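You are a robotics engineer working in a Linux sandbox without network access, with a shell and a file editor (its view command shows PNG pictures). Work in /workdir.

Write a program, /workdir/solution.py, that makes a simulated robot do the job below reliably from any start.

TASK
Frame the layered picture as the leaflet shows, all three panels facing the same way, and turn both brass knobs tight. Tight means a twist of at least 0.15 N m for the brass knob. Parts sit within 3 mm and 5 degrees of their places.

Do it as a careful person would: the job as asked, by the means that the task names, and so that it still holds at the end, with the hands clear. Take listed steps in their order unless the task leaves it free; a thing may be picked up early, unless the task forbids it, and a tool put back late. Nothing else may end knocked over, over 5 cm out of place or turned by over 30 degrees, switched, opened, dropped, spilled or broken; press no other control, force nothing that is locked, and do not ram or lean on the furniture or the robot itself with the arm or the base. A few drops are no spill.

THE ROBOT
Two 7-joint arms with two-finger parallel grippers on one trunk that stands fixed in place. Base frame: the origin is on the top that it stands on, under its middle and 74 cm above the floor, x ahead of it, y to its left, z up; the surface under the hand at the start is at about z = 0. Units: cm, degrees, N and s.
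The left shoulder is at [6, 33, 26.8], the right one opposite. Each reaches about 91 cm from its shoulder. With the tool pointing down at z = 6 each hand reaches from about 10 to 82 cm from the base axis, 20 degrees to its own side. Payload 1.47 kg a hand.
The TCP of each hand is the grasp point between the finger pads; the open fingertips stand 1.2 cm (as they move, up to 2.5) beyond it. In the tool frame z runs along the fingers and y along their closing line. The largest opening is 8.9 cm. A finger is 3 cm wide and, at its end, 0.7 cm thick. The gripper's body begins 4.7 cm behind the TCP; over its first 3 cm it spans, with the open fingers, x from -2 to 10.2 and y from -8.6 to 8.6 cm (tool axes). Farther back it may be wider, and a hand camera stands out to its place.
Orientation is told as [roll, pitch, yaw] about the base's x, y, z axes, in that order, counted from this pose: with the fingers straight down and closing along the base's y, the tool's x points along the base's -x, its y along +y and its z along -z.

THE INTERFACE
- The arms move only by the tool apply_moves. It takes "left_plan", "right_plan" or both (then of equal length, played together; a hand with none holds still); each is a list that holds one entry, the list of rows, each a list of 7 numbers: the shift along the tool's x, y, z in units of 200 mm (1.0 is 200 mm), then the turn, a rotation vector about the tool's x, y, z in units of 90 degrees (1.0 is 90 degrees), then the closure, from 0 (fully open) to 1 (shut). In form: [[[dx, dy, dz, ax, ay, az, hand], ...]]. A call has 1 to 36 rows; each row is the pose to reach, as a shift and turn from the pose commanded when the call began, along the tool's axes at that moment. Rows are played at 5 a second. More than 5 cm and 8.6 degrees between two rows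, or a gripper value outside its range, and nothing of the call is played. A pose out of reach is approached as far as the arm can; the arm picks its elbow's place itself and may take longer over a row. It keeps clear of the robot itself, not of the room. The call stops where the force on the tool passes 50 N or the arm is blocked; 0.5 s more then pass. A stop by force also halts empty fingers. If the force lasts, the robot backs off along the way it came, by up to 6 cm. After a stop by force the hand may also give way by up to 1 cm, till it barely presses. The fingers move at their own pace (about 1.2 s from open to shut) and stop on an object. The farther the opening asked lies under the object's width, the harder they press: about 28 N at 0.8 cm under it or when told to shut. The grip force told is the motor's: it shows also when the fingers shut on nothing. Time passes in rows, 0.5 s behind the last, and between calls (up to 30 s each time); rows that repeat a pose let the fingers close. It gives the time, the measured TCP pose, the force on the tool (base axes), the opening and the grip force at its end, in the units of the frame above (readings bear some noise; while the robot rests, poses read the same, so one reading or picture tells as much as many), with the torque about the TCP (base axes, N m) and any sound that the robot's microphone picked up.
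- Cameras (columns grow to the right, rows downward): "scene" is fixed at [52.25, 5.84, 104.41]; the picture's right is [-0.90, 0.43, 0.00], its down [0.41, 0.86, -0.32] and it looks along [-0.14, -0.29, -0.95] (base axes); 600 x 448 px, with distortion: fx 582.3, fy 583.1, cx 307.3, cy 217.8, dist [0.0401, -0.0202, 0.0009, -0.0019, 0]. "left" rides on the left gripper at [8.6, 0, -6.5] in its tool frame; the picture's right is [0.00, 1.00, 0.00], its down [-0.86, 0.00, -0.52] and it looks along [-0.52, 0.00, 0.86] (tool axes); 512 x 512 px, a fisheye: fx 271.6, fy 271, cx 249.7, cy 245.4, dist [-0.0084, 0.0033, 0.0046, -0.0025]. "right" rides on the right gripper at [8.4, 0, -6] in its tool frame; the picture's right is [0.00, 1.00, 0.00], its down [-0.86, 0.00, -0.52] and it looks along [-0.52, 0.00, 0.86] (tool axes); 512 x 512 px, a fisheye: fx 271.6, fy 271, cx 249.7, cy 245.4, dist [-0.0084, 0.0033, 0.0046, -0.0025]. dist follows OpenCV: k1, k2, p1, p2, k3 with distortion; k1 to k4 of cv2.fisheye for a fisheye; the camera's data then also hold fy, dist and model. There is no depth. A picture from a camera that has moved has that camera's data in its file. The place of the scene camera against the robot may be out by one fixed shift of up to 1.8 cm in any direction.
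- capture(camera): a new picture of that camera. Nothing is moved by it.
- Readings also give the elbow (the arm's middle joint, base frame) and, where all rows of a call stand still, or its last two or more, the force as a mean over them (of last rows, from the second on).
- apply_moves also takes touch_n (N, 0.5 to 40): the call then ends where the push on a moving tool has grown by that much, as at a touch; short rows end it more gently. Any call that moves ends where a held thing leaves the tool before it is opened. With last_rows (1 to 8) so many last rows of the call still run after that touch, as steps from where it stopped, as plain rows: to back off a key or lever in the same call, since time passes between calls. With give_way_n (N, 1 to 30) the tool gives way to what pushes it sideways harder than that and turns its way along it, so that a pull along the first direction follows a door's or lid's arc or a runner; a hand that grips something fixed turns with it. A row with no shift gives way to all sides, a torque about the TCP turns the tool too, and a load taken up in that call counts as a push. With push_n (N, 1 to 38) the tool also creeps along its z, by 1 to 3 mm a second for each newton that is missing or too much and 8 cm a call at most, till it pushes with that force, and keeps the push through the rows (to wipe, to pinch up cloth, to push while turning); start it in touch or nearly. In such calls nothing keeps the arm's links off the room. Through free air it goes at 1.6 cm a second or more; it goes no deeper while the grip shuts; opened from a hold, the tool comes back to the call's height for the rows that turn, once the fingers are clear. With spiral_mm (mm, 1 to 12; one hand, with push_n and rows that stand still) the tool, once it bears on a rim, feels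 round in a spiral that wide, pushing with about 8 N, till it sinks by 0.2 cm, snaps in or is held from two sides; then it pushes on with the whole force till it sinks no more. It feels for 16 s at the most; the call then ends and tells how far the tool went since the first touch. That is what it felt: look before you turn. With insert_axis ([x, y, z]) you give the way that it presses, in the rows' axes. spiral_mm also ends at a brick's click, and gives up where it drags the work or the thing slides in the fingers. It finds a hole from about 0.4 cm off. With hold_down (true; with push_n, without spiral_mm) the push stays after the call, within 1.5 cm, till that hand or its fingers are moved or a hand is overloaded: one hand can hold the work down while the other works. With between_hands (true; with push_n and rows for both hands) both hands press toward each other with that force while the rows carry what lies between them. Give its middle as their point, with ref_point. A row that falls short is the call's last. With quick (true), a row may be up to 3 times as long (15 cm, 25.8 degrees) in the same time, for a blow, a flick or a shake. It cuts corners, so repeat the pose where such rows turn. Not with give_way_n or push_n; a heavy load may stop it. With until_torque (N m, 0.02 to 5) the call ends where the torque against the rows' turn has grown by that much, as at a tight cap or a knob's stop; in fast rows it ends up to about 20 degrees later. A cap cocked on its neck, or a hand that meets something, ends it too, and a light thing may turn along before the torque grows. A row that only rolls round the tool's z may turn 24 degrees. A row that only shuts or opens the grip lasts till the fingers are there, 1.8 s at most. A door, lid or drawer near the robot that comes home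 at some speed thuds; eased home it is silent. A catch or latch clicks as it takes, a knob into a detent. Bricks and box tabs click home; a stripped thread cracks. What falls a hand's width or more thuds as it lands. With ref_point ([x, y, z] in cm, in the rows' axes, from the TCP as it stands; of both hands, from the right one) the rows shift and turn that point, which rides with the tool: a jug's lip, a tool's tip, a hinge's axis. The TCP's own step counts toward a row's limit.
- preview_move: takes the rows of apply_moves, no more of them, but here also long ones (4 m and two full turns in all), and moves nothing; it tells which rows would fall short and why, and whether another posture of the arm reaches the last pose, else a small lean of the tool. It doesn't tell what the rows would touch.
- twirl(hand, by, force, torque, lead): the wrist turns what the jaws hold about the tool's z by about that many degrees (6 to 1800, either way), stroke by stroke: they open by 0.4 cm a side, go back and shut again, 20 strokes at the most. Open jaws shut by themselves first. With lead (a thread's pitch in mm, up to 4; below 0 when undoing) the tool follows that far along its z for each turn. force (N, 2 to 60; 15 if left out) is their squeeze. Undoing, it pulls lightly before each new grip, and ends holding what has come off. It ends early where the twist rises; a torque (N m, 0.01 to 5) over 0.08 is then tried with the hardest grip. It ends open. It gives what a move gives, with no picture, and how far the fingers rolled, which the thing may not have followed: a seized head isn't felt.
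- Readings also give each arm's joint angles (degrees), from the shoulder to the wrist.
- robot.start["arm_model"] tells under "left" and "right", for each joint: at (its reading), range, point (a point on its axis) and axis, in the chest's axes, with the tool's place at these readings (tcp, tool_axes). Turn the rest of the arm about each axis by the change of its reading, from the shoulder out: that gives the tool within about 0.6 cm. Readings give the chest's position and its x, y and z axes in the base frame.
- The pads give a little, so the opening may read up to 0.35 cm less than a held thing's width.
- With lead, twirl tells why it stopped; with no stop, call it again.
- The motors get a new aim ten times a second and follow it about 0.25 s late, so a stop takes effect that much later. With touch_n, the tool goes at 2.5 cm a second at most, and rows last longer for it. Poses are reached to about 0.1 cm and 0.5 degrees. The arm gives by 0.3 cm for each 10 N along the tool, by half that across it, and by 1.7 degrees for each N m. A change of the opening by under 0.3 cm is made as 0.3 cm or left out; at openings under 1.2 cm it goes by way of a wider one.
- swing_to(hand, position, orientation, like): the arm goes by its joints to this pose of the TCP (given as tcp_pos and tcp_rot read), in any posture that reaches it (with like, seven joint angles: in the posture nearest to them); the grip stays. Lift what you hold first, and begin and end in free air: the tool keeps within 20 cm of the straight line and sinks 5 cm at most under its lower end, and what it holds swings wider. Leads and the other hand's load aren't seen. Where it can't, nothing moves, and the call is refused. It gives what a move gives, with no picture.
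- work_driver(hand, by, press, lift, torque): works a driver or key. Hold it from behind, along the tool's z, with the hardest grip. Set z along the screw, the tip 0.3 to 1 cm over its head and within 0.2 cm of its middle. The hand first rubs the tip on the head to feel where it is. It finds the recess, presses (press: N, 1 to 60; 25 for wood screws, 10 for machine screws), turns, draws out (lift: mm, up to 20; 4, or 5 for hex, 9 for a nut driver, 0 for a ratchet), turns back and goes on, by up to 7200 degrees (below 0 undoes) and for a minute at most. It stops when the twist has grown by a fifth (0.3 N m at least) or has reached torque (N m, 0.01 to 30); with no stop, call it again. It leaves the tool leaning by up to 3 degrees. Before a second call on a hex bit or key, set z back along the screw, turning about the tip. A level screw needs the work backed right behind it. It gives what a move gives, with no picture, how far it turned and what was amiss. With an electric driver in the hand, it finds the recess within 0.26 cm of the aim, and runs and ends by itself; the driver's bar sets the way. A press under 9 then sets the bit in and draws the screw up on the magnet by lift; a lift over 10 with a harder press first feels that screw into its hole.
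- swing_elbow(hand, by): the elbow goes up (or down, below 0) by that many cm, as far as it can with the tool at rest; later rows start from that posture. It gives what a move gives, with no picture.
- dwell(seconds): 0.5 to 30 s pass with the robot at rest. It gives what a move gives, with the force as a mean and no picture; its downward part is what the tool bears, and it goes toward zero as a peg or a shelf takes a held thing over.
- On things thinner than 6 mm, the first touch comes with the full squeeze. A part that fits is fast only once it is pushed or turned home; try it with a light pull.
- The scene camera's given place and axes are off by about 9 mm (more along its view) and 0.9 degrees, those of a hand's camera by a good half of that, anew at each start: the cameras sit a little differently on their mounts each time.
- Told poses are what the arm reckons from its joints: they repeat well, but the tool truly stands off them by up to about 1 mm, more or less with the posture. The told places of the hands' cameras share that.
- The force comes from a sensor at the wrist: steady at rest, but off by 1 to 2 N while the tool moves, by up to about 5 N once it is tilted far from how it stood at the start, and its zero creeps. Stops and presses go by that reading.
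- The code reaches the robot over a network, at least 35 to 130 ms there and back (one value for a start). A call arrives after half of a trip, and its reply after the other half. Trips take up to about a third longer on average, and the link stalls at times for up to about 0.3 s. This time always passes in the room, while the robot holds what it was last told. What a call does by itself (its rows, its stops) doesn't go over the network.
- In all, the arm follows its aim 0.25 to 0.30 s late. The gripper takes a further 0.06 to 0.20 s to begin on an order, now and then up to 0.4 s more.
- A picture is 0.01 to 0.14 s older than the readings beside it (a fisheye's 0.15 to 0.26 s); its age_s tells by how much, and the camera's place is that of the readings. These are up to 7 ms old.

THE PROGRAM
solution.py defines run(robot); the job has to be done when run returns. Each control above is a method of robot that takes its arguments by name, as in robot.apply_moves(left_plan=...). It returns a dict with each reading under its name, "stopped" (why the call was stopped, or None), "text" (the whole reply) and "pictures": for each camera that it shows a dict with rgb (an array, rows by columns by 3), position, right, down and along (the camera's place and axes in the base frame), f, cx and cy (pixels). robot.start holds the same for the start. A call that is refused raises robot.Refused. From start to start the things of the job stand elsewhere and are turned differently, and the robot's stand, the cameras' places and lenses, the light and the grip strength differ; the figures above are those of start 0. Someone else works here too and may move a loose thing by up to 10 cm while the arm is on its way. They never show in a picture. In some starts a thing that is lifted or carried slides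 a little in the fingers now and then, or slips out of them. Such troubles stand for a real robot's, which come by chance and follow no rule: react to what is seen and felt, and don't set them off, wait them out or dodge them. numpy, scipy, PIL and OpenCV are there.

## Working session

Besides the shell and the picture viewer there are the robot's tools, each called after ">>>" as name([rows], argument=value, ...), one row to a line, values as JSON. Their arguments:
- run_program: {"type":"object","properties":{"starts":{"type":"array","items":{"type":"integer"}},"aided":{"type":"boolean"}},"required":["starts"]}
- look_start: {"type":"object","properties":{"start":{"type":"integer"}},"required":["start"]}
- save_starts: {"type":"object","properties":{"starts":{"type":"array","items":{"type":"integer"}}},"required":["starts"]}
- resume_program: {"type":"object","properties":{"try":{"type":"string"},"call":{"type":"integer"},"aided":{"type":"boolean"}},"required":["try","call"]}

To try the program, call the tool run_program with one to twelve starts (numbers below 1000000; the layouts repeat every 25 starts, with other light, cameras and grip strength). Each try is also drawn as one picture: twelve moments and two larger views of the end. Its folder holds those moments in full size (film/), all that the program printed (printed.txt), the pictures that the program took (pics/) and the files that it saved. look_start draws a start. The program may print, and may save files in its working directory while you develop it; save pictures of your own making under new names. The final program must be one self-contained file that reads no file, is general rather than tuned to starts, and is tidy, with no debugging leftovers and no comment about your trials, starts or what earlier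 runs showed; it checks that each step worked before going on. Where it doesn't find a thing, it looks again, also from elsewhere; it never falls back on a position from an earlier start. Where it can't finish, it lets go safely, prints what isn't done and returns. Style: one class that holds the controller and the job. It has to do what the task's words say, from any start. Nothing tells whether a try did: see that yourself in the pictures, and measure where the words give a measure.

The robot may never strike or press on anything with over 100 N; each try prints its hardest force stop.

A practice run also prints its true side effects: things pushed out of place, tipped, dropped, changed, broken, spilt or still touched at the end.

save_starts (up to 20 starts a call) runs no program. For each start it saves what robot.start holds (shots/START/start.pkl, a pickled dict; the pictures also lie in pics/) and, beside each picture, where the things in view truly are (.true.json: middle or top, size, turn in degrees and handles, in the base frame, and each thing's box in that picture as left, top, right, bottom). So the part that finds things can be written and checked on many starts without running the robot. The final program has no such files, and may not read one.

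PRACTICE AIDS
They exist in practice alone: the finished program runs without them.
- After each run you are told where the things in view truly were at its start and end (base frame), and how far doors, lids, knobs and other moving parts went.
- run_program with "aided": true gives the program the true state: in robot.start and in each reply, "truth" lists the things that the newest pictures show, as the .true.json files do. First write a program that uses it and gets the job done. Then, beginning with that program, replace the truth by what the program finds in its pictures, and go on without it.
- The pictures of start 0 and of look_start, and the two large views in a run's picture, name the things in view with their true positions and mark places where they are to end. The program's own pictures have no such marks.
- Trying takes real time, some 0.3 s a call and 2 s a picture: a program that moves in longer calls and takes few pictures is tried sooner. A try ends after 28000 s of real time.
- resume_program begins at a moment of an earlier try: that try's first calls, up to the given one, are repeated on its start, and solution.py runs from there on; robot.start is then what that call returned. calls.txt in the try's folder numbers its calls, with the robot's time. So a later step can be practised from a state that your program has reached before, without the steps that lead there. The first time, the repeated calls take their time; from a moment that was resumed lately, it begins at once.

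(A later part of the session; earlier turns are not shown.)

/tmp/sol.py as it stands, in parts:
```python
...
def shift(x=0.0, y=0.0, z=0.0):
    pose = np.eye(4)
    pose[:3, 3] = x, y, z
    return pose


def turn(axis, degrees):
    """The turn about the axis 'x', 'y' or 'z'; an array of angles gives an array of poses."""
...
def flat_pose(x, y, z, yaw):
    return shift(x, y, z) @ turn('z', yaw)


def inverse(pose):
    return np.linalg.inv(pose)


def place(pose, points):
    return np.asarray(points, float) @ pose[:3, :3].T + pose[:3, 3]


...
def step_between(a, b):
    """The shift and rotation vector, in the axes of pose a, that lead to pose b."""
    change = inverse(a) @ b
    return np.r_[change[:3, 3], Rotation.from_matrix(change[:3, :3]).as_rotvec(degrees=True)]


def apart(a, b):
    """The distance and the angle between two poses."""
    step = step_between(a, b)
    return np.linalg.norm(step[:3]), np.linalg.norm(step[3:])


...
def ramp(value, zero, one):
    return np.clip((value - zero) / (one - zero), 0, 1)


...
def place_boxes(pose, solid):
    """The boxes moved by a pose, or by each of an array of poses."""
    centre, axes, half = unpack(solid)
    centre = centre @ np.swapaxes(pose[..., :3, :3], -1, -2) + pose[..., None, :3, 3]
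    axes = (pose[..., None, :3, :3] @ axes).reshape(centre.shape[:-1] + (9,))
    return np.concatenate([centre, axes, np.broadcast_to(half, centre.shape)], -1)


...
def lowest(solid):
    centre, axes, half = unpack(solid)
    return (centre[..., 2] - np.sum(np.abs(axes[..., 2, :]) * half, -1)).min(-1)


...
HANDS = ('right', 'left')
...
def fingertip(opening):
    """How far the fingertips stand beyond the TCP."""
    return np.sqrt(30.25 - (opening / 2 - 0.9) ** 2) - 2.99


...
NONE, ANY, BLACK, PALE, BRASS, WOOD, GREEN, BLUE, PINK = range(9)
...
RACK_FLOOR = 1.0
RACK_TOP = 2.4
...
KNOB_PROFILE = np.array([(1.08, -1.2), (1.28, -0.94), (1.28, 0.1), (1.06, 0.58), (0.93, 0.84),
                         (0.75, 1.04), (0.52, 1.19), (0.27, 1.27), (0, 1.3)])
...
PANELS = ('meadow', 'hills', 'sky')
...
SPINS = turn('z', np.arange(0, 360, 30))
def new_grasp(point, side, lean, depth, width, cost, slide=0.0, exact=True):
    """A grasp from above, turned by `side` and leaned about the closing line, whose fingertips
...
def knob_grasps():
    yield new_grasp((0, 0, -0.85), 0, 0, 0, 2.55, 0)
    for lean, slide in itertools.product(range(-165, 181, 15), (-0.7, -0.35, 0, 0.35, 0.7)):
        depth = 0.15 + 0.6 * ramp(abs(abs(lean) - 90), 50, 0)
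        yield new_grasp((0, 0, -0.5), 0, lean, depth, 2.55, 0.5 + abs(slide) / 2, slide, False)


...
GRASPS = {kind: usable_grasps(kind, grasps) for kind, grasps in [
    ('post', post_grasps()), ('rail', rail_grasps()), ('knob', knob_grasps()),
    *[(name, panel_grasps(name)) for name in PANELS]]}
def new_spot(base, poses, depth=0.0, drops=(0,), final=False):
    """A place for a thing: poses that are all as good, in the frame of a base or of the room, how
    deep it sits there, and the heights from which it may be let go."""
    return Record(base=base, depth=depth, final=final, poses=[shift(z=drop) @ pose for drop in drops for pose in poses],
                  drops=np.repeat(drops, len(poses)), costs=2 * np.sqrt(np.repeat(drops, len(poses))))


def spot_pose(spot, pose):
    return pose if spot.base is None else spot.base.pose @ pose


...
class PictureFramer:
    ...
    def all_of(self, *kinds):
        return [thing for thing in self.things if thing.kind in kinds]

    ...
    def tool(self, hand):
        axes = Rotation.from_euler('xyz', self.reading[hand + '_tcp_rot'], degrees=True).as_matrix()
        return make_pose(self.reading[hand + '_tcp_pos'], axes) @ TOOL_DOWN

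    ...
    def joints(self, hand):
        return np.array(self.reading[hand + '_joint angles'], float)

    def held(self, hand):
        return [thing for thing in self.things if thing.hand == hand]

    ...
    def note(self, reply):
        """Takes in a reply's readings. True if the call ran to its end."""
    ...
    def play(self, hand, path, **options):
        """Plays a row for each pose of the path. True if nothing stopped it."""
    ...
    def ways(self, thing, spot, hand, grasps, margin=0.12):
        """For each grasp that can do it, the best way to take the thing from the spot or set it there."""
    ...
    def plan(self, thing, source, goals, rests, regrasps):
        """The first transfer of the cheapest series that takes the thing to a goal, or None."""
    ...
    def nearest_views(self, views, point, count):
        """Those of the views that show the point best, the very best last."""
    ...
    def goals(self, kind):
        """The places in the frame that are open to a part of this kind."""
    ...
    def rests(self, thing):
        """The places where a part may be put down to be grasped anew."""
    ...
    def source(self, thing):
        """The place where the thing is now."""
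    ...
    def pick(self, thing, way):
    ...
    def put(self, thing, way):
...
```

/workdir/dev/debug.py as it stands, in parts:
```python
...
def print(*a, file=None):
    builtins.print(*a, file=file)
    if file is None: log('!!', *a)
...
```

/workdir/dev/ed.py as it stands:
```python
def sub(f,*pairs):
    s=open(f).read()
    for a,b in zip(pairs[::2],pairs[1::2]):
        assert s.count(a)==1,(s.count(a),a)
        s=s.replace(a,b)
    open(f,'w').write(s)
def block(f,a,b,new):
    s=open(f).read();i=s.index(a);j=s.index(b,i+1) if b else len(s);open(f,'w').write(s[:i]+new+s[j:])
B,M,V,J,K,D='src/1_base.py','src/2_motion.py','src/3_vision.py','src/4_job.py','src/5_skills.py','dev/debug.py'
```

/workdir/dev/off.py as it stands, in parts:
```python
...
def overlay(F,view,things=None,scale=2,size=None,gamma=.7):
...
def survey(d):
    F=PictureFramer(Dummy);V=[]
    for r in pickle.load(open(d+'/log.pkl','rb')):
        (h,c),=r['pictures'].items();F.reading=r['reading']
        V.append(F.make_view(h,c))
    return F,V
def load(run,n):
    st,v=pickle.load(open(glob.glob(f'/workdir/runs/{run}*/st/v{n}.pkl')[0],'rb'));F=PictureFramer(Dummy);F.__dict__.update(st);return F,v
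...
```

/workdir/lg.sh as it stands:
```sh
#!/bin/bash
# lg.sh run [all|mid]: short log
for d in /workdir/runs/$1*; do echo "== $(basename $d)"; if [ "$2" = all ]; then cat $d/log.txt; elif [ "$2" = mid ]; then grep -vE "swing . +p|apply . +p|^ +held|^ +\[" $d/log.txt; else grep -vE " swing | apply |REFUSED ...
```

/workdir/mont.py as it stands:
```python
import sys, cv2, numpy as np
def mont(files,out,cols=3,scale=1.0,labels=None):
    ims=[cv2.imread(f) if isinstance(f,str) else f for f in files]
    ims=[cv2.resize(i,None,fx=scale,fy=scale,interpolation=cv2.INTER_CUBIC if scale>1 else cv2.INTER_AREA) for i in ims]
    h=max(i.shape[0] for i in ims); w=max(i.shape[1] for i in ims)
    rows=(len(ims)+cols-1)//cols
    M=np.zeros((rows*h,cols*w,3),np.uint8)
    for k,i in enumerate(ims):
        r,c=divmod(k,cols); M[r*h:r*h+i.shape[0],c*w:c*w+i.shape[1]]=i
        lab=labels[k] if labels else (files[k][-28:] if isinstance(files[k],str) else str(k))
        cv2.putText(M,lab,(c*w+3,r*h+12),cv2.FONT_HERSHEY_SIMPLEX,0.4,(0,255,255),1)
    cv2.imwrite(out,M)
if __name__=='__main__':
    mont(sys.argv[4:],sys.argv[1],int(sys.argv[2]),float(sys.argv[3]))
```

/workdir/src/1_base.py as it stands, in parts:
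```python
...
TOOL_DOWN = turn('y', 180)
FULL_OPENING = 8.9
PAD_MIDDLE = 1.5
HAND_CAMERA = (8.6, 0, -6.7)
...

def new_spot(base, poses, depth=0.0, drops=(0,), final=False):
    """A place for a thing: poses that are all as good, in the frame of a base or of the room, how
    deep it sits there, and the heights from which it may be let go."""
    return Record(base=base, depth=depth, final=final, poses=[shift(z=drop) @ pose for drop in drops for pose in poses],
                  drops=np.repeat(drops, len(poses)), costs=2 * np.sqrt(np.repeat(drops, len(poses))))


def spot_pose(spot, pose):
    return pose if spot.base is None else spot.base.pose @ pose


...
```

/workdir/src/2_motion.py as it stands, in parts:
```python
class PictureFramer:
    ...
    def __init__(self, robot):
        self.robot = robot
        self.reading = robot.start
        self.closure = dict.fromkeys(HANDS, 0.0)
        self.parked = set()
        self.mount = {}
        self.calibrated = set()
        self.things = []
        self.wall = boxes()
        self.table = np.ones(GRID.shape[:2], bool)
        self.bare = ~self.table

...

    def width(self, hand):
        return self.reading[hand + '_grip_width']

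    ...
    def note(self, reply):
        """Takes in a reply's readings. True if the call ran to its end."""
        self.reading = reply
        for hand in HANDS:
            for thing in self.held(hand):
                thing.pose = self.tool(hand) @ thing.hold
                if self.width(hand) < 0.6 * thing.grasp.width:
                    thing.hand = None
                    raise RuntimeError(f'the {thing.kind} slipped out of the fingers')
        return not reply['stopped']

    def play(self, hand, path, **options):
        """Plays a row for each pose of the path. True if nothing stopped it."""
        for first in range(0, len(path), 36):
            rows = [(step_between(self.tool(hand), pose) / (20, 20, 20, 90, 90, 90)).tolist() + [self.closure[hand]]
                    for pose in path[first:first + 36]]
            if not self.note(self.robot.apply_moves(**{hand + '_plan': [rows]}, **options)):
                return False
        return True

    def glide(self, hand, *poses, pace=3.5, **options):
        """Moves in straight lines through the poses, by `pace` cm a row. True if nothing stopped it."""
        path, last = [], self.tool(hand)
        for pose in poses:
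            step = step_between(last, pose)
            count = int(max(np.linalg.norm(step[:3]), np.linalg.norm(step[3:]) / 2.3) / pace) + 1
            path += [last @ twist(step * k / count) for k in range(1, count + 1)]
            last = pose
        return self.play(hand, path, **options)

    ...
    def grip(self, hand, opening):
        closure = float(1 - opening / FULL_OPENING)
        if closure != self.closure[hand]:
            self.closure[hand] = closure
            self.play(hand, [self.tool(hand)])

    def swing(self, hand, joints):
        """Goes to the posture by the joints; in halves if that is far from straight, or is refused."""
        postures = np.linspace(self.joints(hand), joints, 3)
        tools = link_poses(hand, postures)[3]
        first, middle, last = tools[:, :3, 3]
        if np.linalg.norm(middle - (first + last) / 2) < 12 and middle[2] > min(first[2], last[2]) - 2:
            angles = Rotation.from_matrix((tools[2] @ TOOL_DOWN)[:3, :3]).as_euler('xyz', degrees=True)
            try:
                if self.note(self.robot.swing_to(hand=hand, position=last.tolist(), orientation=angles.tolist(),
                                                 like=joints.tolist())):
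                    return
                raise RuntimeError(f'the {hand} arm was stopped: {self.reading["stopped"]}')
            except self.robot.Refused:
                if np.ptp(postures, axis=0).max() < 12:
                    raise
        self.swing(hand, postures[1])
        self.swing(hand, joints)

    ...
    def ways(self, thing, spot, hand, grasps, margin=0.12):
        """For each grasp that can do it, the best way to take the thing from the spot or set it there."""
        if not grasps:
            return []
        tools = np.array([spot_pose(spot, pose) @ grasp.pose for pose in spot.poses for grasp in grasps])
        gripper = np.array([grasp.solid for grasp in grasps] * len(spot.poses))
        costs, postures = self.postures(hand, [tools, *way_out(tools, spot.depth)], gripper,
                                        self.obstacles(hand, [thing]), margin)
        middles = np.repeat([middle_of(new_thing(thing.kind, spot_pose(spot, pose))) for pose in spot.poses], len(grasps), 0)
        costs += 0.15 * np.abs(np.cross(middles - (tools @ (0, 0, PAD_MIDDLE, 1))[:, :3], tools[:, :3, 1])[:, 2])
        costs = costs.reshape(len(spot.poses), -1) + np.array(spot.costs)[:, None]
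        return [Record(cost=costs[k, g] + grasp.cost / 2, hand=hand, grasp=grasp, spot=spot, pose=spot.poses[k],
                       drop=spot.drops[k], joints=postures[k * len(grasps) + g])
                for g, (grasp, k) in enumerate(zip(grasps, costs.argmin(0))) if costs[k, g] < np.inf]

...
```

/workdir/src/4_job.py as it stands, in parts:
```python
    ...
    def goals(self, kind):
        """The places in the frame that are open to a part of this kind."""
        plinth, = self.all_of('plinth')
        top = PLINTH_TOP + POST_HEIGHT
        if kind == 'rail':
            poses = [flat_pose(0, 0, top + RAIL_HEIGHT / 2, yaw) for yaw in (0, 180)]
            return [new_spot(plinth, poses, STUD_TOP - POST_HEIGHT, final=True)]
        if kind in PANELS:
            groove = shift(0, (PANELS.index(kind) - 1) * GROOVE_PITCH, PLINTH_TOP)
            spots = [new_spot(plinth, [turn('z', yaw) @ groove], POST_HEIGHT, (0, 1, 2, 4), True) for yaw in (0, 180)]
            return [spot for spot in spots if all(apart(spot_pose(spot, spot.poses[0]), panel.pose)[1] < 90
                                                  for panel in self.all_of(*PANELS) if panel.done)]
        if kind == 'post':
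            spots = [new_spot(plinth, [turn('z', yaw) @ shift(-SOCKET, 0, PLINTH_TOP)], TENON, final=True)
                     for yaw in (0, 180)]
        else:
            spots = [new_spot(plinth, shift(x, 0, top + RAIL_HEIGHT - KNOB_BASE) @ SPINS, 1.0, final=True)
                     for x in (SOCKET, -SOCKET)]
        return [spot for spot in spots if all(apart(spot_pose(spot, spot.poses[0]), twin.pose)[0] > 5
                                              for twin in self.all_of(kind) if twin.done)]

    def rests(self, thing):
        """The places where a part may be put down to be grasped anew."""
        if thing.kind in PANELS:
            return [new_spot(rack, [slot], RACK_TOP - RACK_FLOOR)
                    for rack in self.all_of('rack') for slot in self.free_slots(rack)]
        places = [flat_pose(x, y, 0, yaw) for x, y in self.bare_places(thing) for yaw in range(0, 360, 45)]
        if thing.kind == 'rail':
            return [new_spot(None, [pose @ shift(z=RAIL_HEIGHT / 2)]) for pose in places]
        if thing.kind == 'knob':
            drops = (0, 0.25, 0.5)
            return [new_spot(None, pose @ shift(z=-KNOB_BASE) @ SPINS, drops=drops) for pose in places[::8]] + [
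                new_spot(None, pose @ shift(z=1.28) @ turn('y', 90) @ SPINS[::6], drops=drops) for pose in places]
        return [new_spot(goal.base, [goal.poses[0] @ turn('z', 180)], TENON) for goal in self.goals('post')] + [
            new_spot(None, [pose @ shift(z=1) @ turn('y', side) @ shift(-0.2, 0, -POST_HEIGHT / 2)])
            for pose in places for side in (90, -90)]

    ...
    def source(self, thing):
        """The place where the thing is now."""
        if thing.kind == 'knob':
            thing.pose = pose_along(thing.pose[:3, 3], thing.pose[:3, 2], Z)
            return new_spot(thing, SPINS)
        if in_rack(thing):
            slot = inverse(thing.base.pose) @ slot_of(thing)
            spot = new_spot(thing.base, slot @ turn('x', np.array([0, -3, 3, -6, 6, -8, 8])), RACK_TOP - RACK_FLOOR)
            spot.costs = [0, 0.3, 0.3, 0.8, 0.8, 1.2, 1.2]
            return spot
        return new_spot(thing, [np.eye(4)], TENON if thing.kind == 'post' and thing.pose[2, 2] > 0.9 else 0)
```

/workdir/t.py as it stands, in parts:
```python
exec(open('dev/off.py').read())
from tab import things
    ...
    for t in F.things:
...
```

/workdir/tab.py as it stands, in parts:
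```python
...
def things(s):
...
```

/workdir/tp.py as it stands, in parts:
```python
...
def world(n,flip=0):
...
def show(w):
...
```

```bash
cd /workdir && grep -rh "the commanded" runs/*/ --include=*.txt | cut -c1-400 | sort | uniq -c | sort -rn | head -5; ls runs/017_start10; tail -5 runs/017_start10/calls.txt; ./lg.sh 017_start10 mid | tail -22;  ./lg.sh 017_start3 mid | head -50
```

```text
      1 swing right [ 20 -15  30] err [-1.82  1.8  -5.38] [ -2.04   0.16 -46.88] stopped (right hand): the arm was blocked (upper arm on something outside); the commanded pose is now the measured one [55.7, -48.9, 2.1, 152.4, 1.5, 78.4, 43.7] 54.7
      1 swing right [ 16 -14  26] err [ 4.9   1.24 -0.68] [-0.8 -0.1 -0.7] stopped (right hand): the arm was blocked (upper arm on something outside); the commanded pose is now the measured one [50.7, -45.8, 2.6, 150.0, 1.3, 76.3, 52.9] 49.1
      1 swing right [ 12 -14  22] err [6.69 1.14 2.53] [-0.9   0.26 33.  ] stopped (right hand): the arm was blocked (upper arm on something outside); the commanded pose is now the measured one [55.1, -48.8, 2.4, 152.8, 1.3, 76.8, 68.4] 50.6
      1 swing right [ 12 -14  22] err [6.41 1.11 2.32] [ -1.19  -0.38 -54.5 ] stopped (right hand): the arm was blocked (upper arm on something outside); the commanded pose is now the measured one [55.8, -48.8, 2.3, 153.0, 1.3, 76.9, 66.4] 51.7
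      1 swing right [ 12 -14  22] err [5.95 0.94 1.78] [  -1.57   -1.96 -132.17] stopped (right hand): the arm was blocked (upper arm on something outside); the commanded pose is now the measured one [56.9, -48.9, 2.1, 153.8, 1.0, 77.0, 55.2] 53.3
calls.txt
film
film.png
log.txt
pics
printed.txt
solution.py
st
394 793.2 s dwell
395 793.2 s capture
396 795.4 s swing_to
397 796.4 s dwell
398 796.5 s capture
 #371 t617 apply r {'touch_n': 5} p[54.76 -61.08 3.63] F[0 .1 .3] w3.94 
 #373 t620 apply r {'touch_n': 12} p[54.75 -61.07 4.35] F[.1 -.2 -.5] w2.5 
 #374 put knob final=True cost1.0 lean0 [-39. -51. 4. 153. 3. 79. 24.]
 #377 ref knob m0.56 seen10 [-.04 .01 0 -.02 0 0] err[-.01 .01 .05] tilt .5/0
 #377 ref plinth m0.60 seen138 [-.1 0 0 .01 -.01 .01] err[-.1 -.08 -.03] tilt .0/0
 #380 ref knob m0.52 seen10 [0 -.01 0 -.02 0 0] err[-.04 -.05 .02] tilt .3/0
 #380 ref plinth m0.55 seen126 [-.03 0 -.01 .01 0 -.08] err[-.13 -.09 -.03] tilt .0/0
 #383 t632 apply r {'touch_n': 3} p[25.14 -46.12 20.37] F[-.4 .3 1.] w2.5 STOP row 10: touch
 knob {'centre': [25.2, -46.2, 18.7], 'yaw': 119.0, 'tilt': 1, 'foot_top_z': [17.5, 20.0]} dz [.27 -.04 .71] T [-.03, .0, -.01]
 #384 t649 apply r {'push_n': 6, 'spiral_mm': 4} p[25.15 -46.28 20.19] F[.6 .8 5.1] w2.5 the right tool went since the first touch=[-.05, -.14, -.17]
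 knob {'centre': [25.2, -46.3, 18.8], 'yaw': 119.0, 'tilt': 1, 'foot_top_z': [17.5, 20.0]} dz [.28 -.2 .53] T [.01, -.12, .01]
 #385 t669 twirl r {'by': 360, 'force': 20, 'torque': .25, 'lead': 1.0} p[25.17 -46.11 20.13] F[0 0 .2] w3.78 fingers rolled=360.0 strokes=3
 knob {'centre': [25.1, -46.1, 18.6], 'yaw': 119.0, 'tilt': 0, 'foot_top_z': [17.4, 19.8]} dz [.3 -.03 .47] T [.0, .0, -.01]
 #386 t720 twirl r {'by': 720, 'force': 20, 'torque': .25, 'lead': 1.0} p[25.12 -46.04 19.94] F[-.2 -.2 .4] w3.78 fingers rolled=720.0 strokes=5
 knob {'centre': [25.1, -46.0, 18.4], 'yaw': 119.0, 'tilt': 0, 'foot_top_z': [17.2, 19.7]} dz [.25 .04 .28] T [.03, -.03, -.01]
 #387 t783 twirl r {'by': 1800, 'force': 20, 'torque': .25, 'lead': 1.0} p[25.11 -46.02 19.69] F[-.2 -.2 .3] w3.78 fingers rolled=920.0 strokes=6
 knob {'centre': [25.1, -46.0, 18.2], 'yaw': -81.0, 'tilt': 0, 'foot_top_z': [16.9, 19.4]} dz [.24 .06 .03] T [.03, -.02, -.01]
 #388 t785 twirl r {'by': 1800, 'force': 20, 'torque': .25, 'lead': 1.0} p[25.11 -46.02 19.69] F[-.1 -.3 .4] w2.5 STOP the wrist has no room to roll fingers rolled=0.0 strokes=0
 knob {'centre': [25.1, -46.0, 18.2], 'yaw': -81.0, 'tilt': 0, 'foot_top_z': [16.9, 19.4]} dz [.24 .06 .03] T [.04, -.02, -.02]
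 knob {'centre': [25.1, -46.0, 18.2], 'yaw': -81.0, 'tilt': 0, 'foot_top_z': [16.9, 19.4]} dz [.24 .06 .02] T [.05, -.02, -.01]
 #398 examine knob m0.66 lead0.0 [25.1 -46.04 18.18] err[0 -.04 -.02] tilt .0/0
!! done 5 calls 398 pics 56 real 1477 cpu 34
== 017_start3
#30 INSTALL post t33
 calibrated right [9.06 .45 -6.57] err[.04 .01 0] tilt .0/0
 #51 examine post m0.67 lead33.3 [59.04 -63.96 1.65] err[.04 .04 -.05] tilt 86.8/87
 #51 pick post right cost1.4 lean27 [-11. 53. -10 62. -16. 81. 111.] grasp [2.27 0 9.69] [-.87 0 -.5]
 #55 ref post m0.60 seen72 [.01 .02 -.01 .22 -.02 .01] err[.03 .03 -.05] tilt 86.8/87
 #57 t80 apply r {'touch_n': 5} p[60.78 -61.84 3.84] F[-.6 -.4 -.7] w6.01 
 #59 t83 apply r {'touch_n': 12} p[60.76 -61.82 4.61] F[-.5 -.5 -1.4] w4.59 
 #60 put post final=True cost1.1 lean60 [5. -26. 17. 160 -33. 91. -34.]
 #64 ref post m0.74 seen64 [.08 -.21 -.04 -.86 .08 .13] err[.06 .12 -.07] tilt .6/1
 #64 ref plinth m0.86 seen52 [.18 -.05 -.01 0 -.01 .14] err[.17 .15 -.01] tilt .0/0
 #67 ref post m0.78 seen64 [.01 0 0 -.01 -.06 .03] err[.06 .12 -.05] tilt .3/0
 #67 ref plinth m0.86 seen57 [-.04 0 -.01 0 -.01 -.02] err[.15 .11 -.03] tilt .0/0
 #70 t99 apply r {'touch_n': 3} p[22.63 -42.64 13.85] F[-1.2 -1. -3.1] w4.59 STOP row 6: touch
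 #73 t102 apply r {'touch_n': 3} p[22.7 -42.53 14.02] F[-1.4 -.6 -1.1] w4.59 STOP row 5: touch
 #76 t106 apply r {'touch_n': 3} p[22.63 -42.66 13.35] F[-1.3 -.7 -1.4] w4.59 
 #77 t108 apply r {'touch_n': 5} p[22.61 -42.61 13.22] F[-1.1 -.9 -3.7] w4.59 STOP row 1: touch
!! the post stuck on its way in
 #78 put post final=True cost1.0 lean60 [10 -25. 12. 160 -34. 92. -33.]
 #81 ref post m0.70 seen64 [.03 .03 0 .16 -.12 -.05] err[.11 .09 -.09] tilt .2/1
 #81 ref plinth m0.87 seen51 [.05 -.03 -.01 0 -.01 .03] err[.2 .14 -.03] tilt .0/0
 #84 ref post m0.75 seen64 [.01 0 .01 0 -.12 -.01] err[.06 .13 -.03] tilt .2/0
 #84 ref plinth m0.84 seen57 [-.09 .02 -.01 0 0 -.07] err[.14 .08 -.04] tilt .0/0
 #87 t119 apply r {'touch_n': 3} p[22.65 -42.65 13.96] F[-1.4 -.5 -2.1] w4.59 STOP row 5: touch
 #90 t122 apply r {'touch_n': 3} p[22.76 -42.51 14.] F[-1.5 -1. -.7] w4.59 STOP row 5: touch
 #93 t125 apply r {'touch_n': 3} p[22.63 -42.72 13.95] F[-1.2 -.4 -2.2] w4.59 STOP row 4: touch
 #96 t129 apply r {'touch_n': 3} p[22.58 -42.64 13.82] F[-.7 -1.1 -2.9] w4.59 STOP row 7: touch
 #99 t132 apply r {'touch_n': 3} p[22.81 -42.65 14.] F[-1.2 -.4 -1.] w4.59 STOP row 5: touch
 #102 t136 apply r {'touch_n': 3} p[22.72 -42.45 14.] F[-1.2 -.6 -.8] w4.59 STOP row 4: touch
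 #105 t139 apply r {'touch_n': 3} p[22.58 -42.8 14.01] F[-1.4 -.6 -1.2] w4.59 STOP row 5: touch
 #108 t142 apply r {'touch_n': 3} p[22.54 -42.51 13.87] F[-1.1 -1.8 -1.4] w4.59 STOP row 5: touch
 #111 t145 apply r {'touch_n': 3} p[22.76 -42.7 14.] F[-1.2 -.6 -1.2] w4.59 STOP row 4: touch
 #114 t149 apply r {'touch_n': 3} p[22.86 -42.62 14.02] F[-1.4 -.5 -1.2] w4.59 STOP row 5: touch
 #117 t152 apply r {'touch_n': 3} p[22.45 -42.69 13.99] F[-1.5 -.8 -1.1] w4.59 STOP row 5: touch
!! the part does not go into its place
 #118 put post final=True cost1.1 lean60 [8. -25. 14. 160 -34. 92. -34.]
 #121 ref post m0.69 seen64 [.01 0 -.01 .04 -.01 -.07] err[.06 .12 -.03] tilt .2/0
 #121 ref plinth m0.91 seen52 [.01 0 0 0 0 -.02] err[.15 .08 -.05] tilt .0/0
 #124 ref post m0.71 seen64 [.02 0 0 0 -.09 0] err[.09 .17 0] tilt .4/1
 #124 ref plinth m0.80 seen57 [0 .01 -.01 0 0 .08] err[.14 .09 -.06] tilt .0/0
 #127 t162 apply r {'touch_n': 3} p[22.63 -42.61 13.86] F[-1.6 -.2 -1.3] w4.59 STOP row 6: touch
 #130 t166 apply r {'touch_n': 3} p[22.73 -42.51 14.] F[-1.3 -.6 -1.] w4.59 STOP row 5: touch
 #133 t169 apply r {'touch_n': 3} p[22.65 -42.71 13.98] F[-1.4 -.5 -2.4] w4.59 STOP row 6: touch
 #136 t172 apply r {'touch_n': 3} p[22.57 -42.52 13.98] F[-1.2 -.6 -1.] w4.59 STOP row 5: touch
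 #139 t176 apply r {'touch_n': 3} p[22.77 -42.7 13.98] F[-1.3 -.3 -1.4] w4.59 STOP row 4: touch
 #142 t179 apply r {'touch_n': 3} p[22.77 -42.48 13.99] F[-1.6 -.4 -1.] w4.59 STOP row 5: touch
 #145 t182 apply r {'touch_n': 3} p[22.57 -42.78 14.01] F[-1.3 -.9 -.9] w4.59 STOP row 5: touch
 #148 t186 apply r {'touch_n': 3} p[22.58 -42.45 14.02] F[-1.4 -.6 -1.] w4.59 STOP row 4: touch
 #151 t189 apply r {'touch_n': 3} p[22.81 -42.8 14.] F[-1.3 -.2 -.9] w4.59 STOP row 5: touch
 #154 t192 apply r {'touch_n': 3} p[22.84 -42.58 14.] F[-1.5 -.4 -1.2] w4.59 STOP row 4: touch
```

```bash
cd /workdir && python3 - <<'E'
exec(open('/workdir/dev/ed.py').read())
sub(M,"""        self.closure = dict.fromkeys(HANDS, 0.0)
""","""        self.aim = {}
        self.closure = dict.fromkeys(HANDS, 0.0)
""","""    def width(self, hand):
""","""    def commanded(self, hand):
        \"\"\"The pose that the tool was last told to take; it rests a little off it.\"\"\"
        return self.aim.setdefault(hand, self.tool(hand))

    def width(self, hand):
""","""        for hand in HANDS:
            for thing in self.held(hand):
                thing.pose""","""        for hand in HANDS:
            distance, angle = apart(self.commanded(hand), self.tool(hand))
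            if reply['stopped'] or distance > 0.45 or angle > 2:
                del self.aim[hand]
        for hand in HANDS:
            for thing in self.held(hand):
                thing.pose""","""            rows = [(step_between(self.tool(hand), pose) / (20, 20, 20, 90, 90, 90)).tolist() + [self.closure[hand]]
                    for pose in path[first:first + 36]]
""","""            start, poses = self.commanded(hand), path[first:first + 36]
            rows = [(step_between(start, pose) / ROW_UNITS).tolist() + [self.closure[hand]] for pose in poses]
            self.aim[hand] = poses[-1]
""","""        path, last = [], self.tool(hand)
""","""        path, last = [], self.commanded(hand)
""","""            self.play(hand, [self.tool(hand)])
""","""            self.play(hand, [self.commanded(hand)])
""","""            try:
                if self.note(self.robot.swing_to(hand=hand, position=last.tolist(), orientation=angles.tolist(),
                                                 like=joints.tolist())):
                    return
""","""            try:
                reply = self.robot.swing_to(hand=hand, position=last.tolist(), orientation=angles.tolist(),
                                            like=joints.tolist())
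                self.aim[hand] = tools[2]
                if self.note(reply):
                    return
""")
sub(B,"""FULL_OPENING = 8.9
""","""ROW_UNITS = (20, 20, 20, 90, 90, 90)
FULL_OPENING = 8.9
""")
E
timeout 560 python3 t.py 12
```

```text
101 le 0.6/61 pl 0.0/94 ra 0.0/64 sk 0.1/64 hi 0.3/72 me 0.3/63 bo 0.1/75 ra 0.0/88 po 0.1/80 po 0.1/58 kn 0.1/77 kn 0.5/67 12 10s [-49. -47.] 43
102 le 0.3/64 pl 0.1/94 ra 0.1/61 sk 0.1/58 hi 0.4/63 me 0.3/59 bo -1.0/72 ra 0.2/89 po 0.1/75 po 0.1/61 kn 0.1/82 kn 0.1/76 12 10s [55. 56.] 53
104 le 0.2/83 pl 0.0/94 ra 0.1/63 sk 0.1/56 hi 0.4/67 me 0.3/59 bo 0.1/74 ra 0.0/86 po 0.1/78 po 0.1/77 kn 0.0/73 kn 0.0/66 12 9s [56. 56.] 54
106 le 0.4/69 pl 0.1/94 ra 0.1/69 sk 0.1/76 hi 0.3/77 me 0.3/61 bo 0.1/72 ra 0.2/90 po 0.1/73 po 0.1/69 kn 0.5/58 kn 0.3/63 12 11s [-49. -46.] 42
109 le 0.3/77 pl 0.1/93 ra 0.2/52 sk 0.1/55 hi 0.3/62 me 0.3/45 bo 0.1/66 ra 0.0/76 po 0.2/74 po 0.2/61 kn 0.1/75 kn 0.0/75 12 9s [54. 55.] 52
113 le 0.2/75 pl 0.0/93 ra 0.1/67 sk 0.1/74 hi 0.4/74 me 0.3/63 bo 0.2/70 ra 0.2/78 po 0.2/69 po 0.3/75 kn 0.2/78 kn 0.2/64 12 9s [-49. -46.] 42
114 le 0.2/67 pl 0.0/95 ra 0.0/63 sk 0.0/63 hi 0.3/67 me 0.3/60 bo 0.0/74 ra 0.1/89 po 0.1/82 po 0.1/78 kn 0.1/86 kn 0.0/87 12 11s [56. 56.] 54
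116 le 0.3/72 pl 0.1/93 ra -1.0/52 sk 0.1/52 hi 0.4/58 me 0.3/52 bo 0.1/68 ra 0.1/86 po 0.1/66 po 0.0/64 kn 0.1/69 kn 0.0/53 12 8s [56. 56.] 54
118 le 1.0/23 pl 0.1/92 ra 0.1/61 sk 0.1/70 hi 0.3/63 me 0.3/55 bo 0.1/72 ra 0.2/87 po 0.1/83 po 0.1/81 kn 0.1/71 kn 0.2/53 12 10s [-48. -45.] 41
120 le 0.1/77 pl 0.1/94 ra 0.0/65 sk 0.0/69 hi 0.3/70 me 0.3/61 bo 0.1/74 ra 0.2/91 po 0.2/72 po 0.1/72 kn 0.1/69 kn 0.2/47 12 10s [-49. -47.] 43
123 le 0.7/34 pl 0.2/88 ra 0.1/55 sk 0.1/62 hi 0.3/56 me 0.3/47 bo 0.2/67 ra 0.2/86 po 0.2/79 po 0.3/66 kn 0.1/78 kn 22.3/56 12 10s [-48. -45.] 41
124 le 1.1/59 pl 0.1/94 ra -1.0/60 sk 0.1/60 hi 0.3/63 me 0.3/58 bo -1.0/71 ra 0.1/88 po 0.1/73 po 0.1/79 kn 0.1/73 kn 0.5/55 12 10s [58. 55.] 55
```

```bash
cd /workdir && python3 - <<'E'
exec(open('/workdir/dev/ed.py').read())
block(B,"def knob_grasps","def usable_grasps",'''def knob_grasps():
    """The more of the knob's fluted side lies well within the pads, the better."""
    yield new_grasp((0, 0, -0.9), 0, 0, 0, 2.55, 0)
    flute = np.linspace(-0.94, 0.1, 7)[:, None] * Z
    for lean, slide, depth in itertools.product(range(-165, 181, 15), (-0.8, -0.4, 0, 0.4, 0.8), (0, 0.25, 0.5, 0.8)):
        grasp = new_grasp((0, 0, -0.5), 0, lean, depth, 2.55, 0, slide, False)
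        x, _, z = place(inverse(grasp.pose), flute).T
        cover = ramp(np.minimum(fingertip(2.55) - z, 1.5 - np.abs(x)), 0, 0.5).mean()
        grasp.cost = 0.5 + abs(slide) / 2 + 4 * (1 - cover)
        if cover > 0.2:
            yield grasp


''')
E
timeout 560 python3 tp.py 6 13 16 18 20 23 24
```

```text
6: po[r 4.4/45d 1.1/45d] po[r 0.2/0d 0.2/0d] me[r 3.0/13d 2.0/10d] hi[r 1.0/0d 1.2/0d] sk[r 0.5/10d 0.3/10d] ra[r 0.6/0d 0.2/0d] kn[r 1.9/7d 1.6/0d][r 0.7/0d 1.1/0d] kn NONE 41s
13: po[r 1.6/30d 1.0/60d] po[r 2.1/15d 1.8/15d][r 1.9/60d 1.3/30d] me[r 3.3/8d 1.7/0d] hi[r 1.0/0d 1.1/0d] sk[r 0.4/10d 0.3/10d] ra[r 0.6/3d 0.2/0d] kn[r 0.6/3d 0.7/0d] kn[r 1.0/9d 1.3/0d] 20s
16: po[r 0.1/0d 0.1/0d] po[r 0.3/30d 0.4/30d] me[r 5.8/12d 1.8/10d] hi[r 5.7/11d 2.7/10d] sk[r 1.1/10d 0.4/10d] ra[r 0.6/2d 0.2/0d] kn[r 0.7/6d 0.7/0d] kn NONE 57s
18: po[r 1.6/30d 0.9/60d] po[r 0.3/30d 0.9/30d] me[r 2.9/12d 1.9/10d] hi[r 1.0/10d 1.0/10d] sk[r 0.6/0d 0.7/0d] ra[r 0.7/2d 0.2/0d] kn[r 0.6/3d 0.8/0d] kn NONE 39s
20: po[r 3.0/2d 1.9/90d] po[r 0.3/15d 0.2/15d] me[r 3.2/8d 1.5/0d] hi[r 1.1/0d 1.1/0d] sk[r 0.3/10d 0.4/10d] ra[r 0.6/1d 0.2/0d] kn[r 1.3/1d 0.7/0d] kn[r 4.1/11d 3.6/15d drop0.2][r 0.7/0d 0.7/0d] 43s
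23: po[r 2.0/35d 0.9/45d] po[r 0.1/1d 0.1/0d] me[r 2.9/12d 1.9/10d] hi[r 1.0/10d 1.1/10d] sk[r 0.4/10d 0.6/10d] ra[r 0.6/1d 0.2/0d] kn[r 0.6/3d 0.8/0d] kn NONE 26s
24: po[r 1.4/15d 1.7/15d][r 1.8/30d 0.8/60d] po[r 0.1/0d 0.1/0d] me[r 5.4/12d 1.9/10d] hi[r 3.3/21d 1.6/20d] sk[r 1.0/10d 0.4/10d] ra[r 0.6/1d 0.2/0d] kn[r 0.5/2d 0.7/0d] kn[r 1.6/18d 2.2/15d][r 0.7/0d 0.8/0d] 67s
```

```bash
cd /workdir && cat > tk.py <<'E'
exec(open('tp.py').read().split('for n in map')[0])
for n in map(int,sys.argv[1:]):
  for yaw in (0,90,180,270):
    F=world(n);t0=time.time()
    for t in sorted(F.all_of('post'),key=lambda t:t.pose[2,2])+[F.all_of(k)[0] for k in PANELS+('rail',)]:
        g=F.goals(t.kind)[0];t.pose=spot_pose(g,g.poses[0]);t.done=True;t.base=g.base
    u=max((u for u in things(n) if 'knob' in u['name']),key=lambda u:u['tilt'])
    t=min(F.all_of('knob'),key=lambda t:np.linalg.norm(t.pose[:3,3]-u['centre']))
    t.pose=flat_pose(*u['centre'],u['yaw']+yaw)@shift(z=.06)@turn('y',u['tilt'])
    s=f'{n} t{u["tilt"]}: picks {len(F.ways(t,F.source(t),"right",GRASPS["knob"]))}/{len(GRASPS["knob"])} '
    for _ in range(3):
        p=F.plan(t,F.source(t),F.goals(t.kind),F.rests(t),2 if t.pose[2,2]<-.3 else 1)
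        if p is None: s+=' NONE';break
        s+=f"[{p.pick.hand[0]} {show(p.pick)} {show(p.put)} g{p.pick.grasp.cost:.1f} drop{p.put.drop}]"
        t.pose=spot_pose(p.put.spot,p.put.spot.poses[0])
        if p.put.spot.final: break
    print(s,f'{time.time()-t0:.0f}s',flush=True)
E
timeout 560 python3 tk.py 6 16
```

```text
6 t90: picks 12/411  NONE 15s
6 t90: picks 49/411  NONE 19s
6 t90: picks 30/411  NONE 15s
6 t90: picks 25/411  NONE 13s
16 t90: picks 20/411  NONE 12s
16 t90: picks 24/411  NONE 11s
16 t90: picks 17/411  NONE 11s
16 t90: picks 21/411  NONE 12s
```

```bash
cd /workdir && python3 - <<'E'
exec(open('dev/off.py').read())
ly=shift(z=1.28)@turn('y',90);up=shift(z=1.2)
for g in GRASPS['knob']:
    a=max(lowest(place_boxes(ly@s@g.pose,g.solid)) for s in SPINS[::6]);b=lowest(place_boxes(up@g.pose,g.solid))
    if a>.12 and b>-.5: print(round(np.degrees(np.arctan2(-g.pose[0,2],-g.pose[2,2]))),(inverse(g.pose)@(0,0,-.5,1))[[0,2]]-(0,fingertip(2.55)),f'{a:.2f} {b:.2f} c{g.cost:.1f}')
E
```

```text
-30 [-0.4  0. ] 0.33 -0.25 c3.4
-30 [-0.4  -0.25] 0.20 -0.47 c2.4
-30 [-0.8  0. ] 0.67 -0.45 c3.7
```

```bash
cd /workdir && python3 - <<'E'
exec(open('/workdir/dev/ed.py').read())
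block(B,"def new_spot","def spot_pose",'''def new_spot(base, poses, depth=0.0, drops=(0,), costs=0.0, final=False):
    """A place for a thing: the poses it may have there, in the frame of a base or of the room, how
    deep it sits, the heights from which it may be let go, and what speaks against each pose."""
    return Record(base=base, poses=[shift(z=drop) @ pose for drop in drops for pose in poses], depth=depth,
                  drops=np.repeat(drops, len(poses)), final=final,
                  costs=(2 * np.sqrt(drops)[:, None] + np.broadcast_to(costs, len(poses))).ravel())


''')
sub(J,"POST_HEIGHT, (0, 1, 2, 4), True) for yaw in (0, 180)]","POST_HEIGHT, (0, 1, 2, 4), final=True)\n                     for yaw in (0, 180)]",
"""            spot = new_spot(thing.base, slot @ turn('x', np.array([0, -3, 3, -6, 6, -8, 8])), RACK_TOP - RACK_FLOOR)
            spot.costs = [0, 0.3, 0.3, 0.8, 0.8, 1.2, 1.2]
            return spot
""","""            leans = np.array([0, -3, 3, -6, 6, -8, 8])
            return new_spot(thing.base, slot @ turn('x', leans), RACK_TOP - RACK_FLOOR, costs=np.abs(leans) / 7)
""")
block(J,"            drops = (0, 0.25, 0.5)","        return [new_spot(goal.base, [goal","""            # A knob that is set down on the rim of its base rights itself.
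            tilts = np.array([0, 15, -15, 30, -30])
            standing = [shift(z=-(KNOB_PROFILE @ (-abs(tilted[0, 2]), tilted[2, 2])).min()) @ spin @ tilted
                        for tilted in turn('y', tilts) for spin in SPINS]
            lying = shift(z=1.28) @ turn('y', 90) @ SPINS[::6]
            return [new_spot(None, pose @ standing, costs=np.repeat(np.abs(tilts) / 40, len(SPINS)))
                    for pose in places[::8]] + [new_spot(None, pose @ lying) for pose in places if thing.pose[2, 2] < -0.3]
""")
sub(M,"np.array(spot.costs)[:, None]","spot.costs[:, None]")
sub(B,"(0, 0.25, 0.5, 0.8)","(0.1, 0.4, 0.75)","if cover > 0.2","if cover > 0.35")
E
timeout 580 python3 tk.py 6 16 18 20 24 13
```

```text
6 t90: picks 4/274 [r 2.1/0d 2.7/60d g1.9 drop0][r 0.7/0d 1.1/0d g0.0 drop0] 23s
6 t90: picks 32/274 [r 1.7/60d 2.1/0d g1.2 drop0][r 0.7/0d 1.1/0d g0.0 drop0] 27s
6 t90: picks 20/274 [r 3.2/45d 3.0/15d g2.3 drop0][r 0.7/0d 1.1/0d g0.0 drop0] 23s
6 t90: picks 15/274  NONE 3s
16 t90: picks 13/274 [r 2.0/45d 2.5/15d g1.7 drop0][r 0.7/0d 0.7/0d g0.0 drop0] 17s
16 t90: picks 15/274 [r 1.8/60d 2.1/0d g1.2 drop0][r 0.7/0d 0.7/0d g0.0 drop0] 17s
16 t90: picks 11/274  NONE 2s
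16 t90: picks 13/274  NONE 2s
18 t101: picks 2/274  NONE 2s
18 t101: picks 26/274  NONE 3s
18 t101: picks 3/274 [r 2.1/56d 2.5/15d g1.7 drop0][r 0.7/0d 0.8/0d g0.0 drop0] 21s
18 t101: picks 23/274 [r 2.4/11d 2.5/60d g1.9 drop0][r 0.7/0d 0.8/0d g0.0 drop0] 20s
20 t90: picks 0/274  NONE 2s
20 t90: picks 0/274  NONE 2s
20 t90: picks 0/274  NONE 2s
20 t90: picks 4/274  NONE 2s
24 t161: picks 43/274  NONE 4s
24 t161: picks 41/274  NONE 4s
24 t161: picks 51/274  NONE 34s
24 t161: picks 50/274  NONE 35s
13 t26: picks 33/274 [r 1.9/15d 1.6/0d g1.7 drop0][r 0.7/0d 0.7/0d g0.0 drop0] 26s
13 t26: picks 78/274 [r 1.5/11d 1.8/0d g0.9 drop0][r 0.7/0d 0.7/0d g0.0 drop0] 23s
13 t26: picks 40/274 [r 1.9/14d 1.7/0d g1.7 drop0][r 0.7/0d 0.7/0d g0.0 drop0] 22s
13 t26: picks 64/274 [r 1.0/26d 0.7/0d g0.0 drop0] 2s
```

```bash
cd /workdir && cat mont.py && python3 - <<'E'
exec(open('dev/off.py').read())
from tab import things
out=[];lab=[]
for n in (106,118,120,123,124,116):
    _,V=survey(f'runs/008_start{n}');F=pickle.load(open(f'/tmp/F{n%25}.pkl','rb'))
    t=min(F.all_of('knob'),key=lambda t:t.pose[2,3]);print(n,t.pose[:3,3],t.pose[:3,2],[ (u['centre'],u['yaw'],u['tilt']) for u in things(n%25) if 'knob' in u['name']])
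    for v in F.nearest_views(V,t.pose[:3,3],2):
        out.append(overlay(F,v,[t],2.2,(300,260)));lab.append(str(n))
mont(out,'v/a.png',4,1,lab)
E
```

```text
import sys, cv2, numpy as np
def mont(files,out,cols=3,scale=1.0,labels=None):
    ims=[cv2.imread(f) if isinstance(f,str) else f for f in files]
    ims=[cv2.resize(i,None,fx=scale,fy=scale,interpolation=cv2.INTER_CUBIC if scale>1 else cv2.INTER_AREA) for i in ims]
    h=max(i.shape[0] for i in ims); w=max(i.shape[1] for i in ims)
    rows=(len(ims)+cols-1)//cols
    M=np.zeros((rows*h,cols*w,3),np.uint8)
    for k,i in enumerate(ims):
        r,c=divmod(k,cols); M[r*h:r*h+i.shape[0],c*w:c*w+i.shape[1]]=i
        lab=labels[k] if labels else (files[k][-28:] if isinstance(files[k],str) else str(k))
        cv2.putText(M,lab,(c*w+3,r*h+12),cv2.FONT_HERSHEY_SIMPLEX,0.4,(0,255,255),1)
    cv2.imwrite(out,M)
if __name__=='__main__':
    mont(sys.argv[4:],sys.argv[1],int(sys.argv[2]),float(sys.argv[3]))
106 [33.6  -6.16  1.31] [0.12 0.03 0.99] [([9.6, 8.1, 2.0], -30.0, 0), ([33.6, -6.6, 1.2], 16.0, 90)]
118 [5.44 7.93 1.2 ] [ 0.06  1.   -0.05] [([5.4, 7.9, 1.2], 171.0, 101), ([24.1, 1.6, 2.0], -105.0, 0)]
120 [5.21 5.01 1.2 ] [ 0.04 -0.07  1.  ] [([5.4, 5.0, 1.2], 2.0, 90), ([26.6, -4.2, 2.0], 175.0, 0)]
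123 [10.42  3.29  1.41] [ 0.03 -1.    0.  ] [([32.5, -0.3, 2.0], 162.0, 0)]
124 [ 75.91 -67.74   1.74] [-0.05  0.    1.  ] [([76.0, -67.8, 1.2], -70.0, 161), ([57.8, -62.4, 2.0], -60.0, 0)]
116 [ 72.78 -75.33   1.03] [-1.   -0.09  0.  ] [([72.7, -75.3, 1.2], 106.0, 90), ([55.2, -62.8, 2.0], -146.0, 0)]
```

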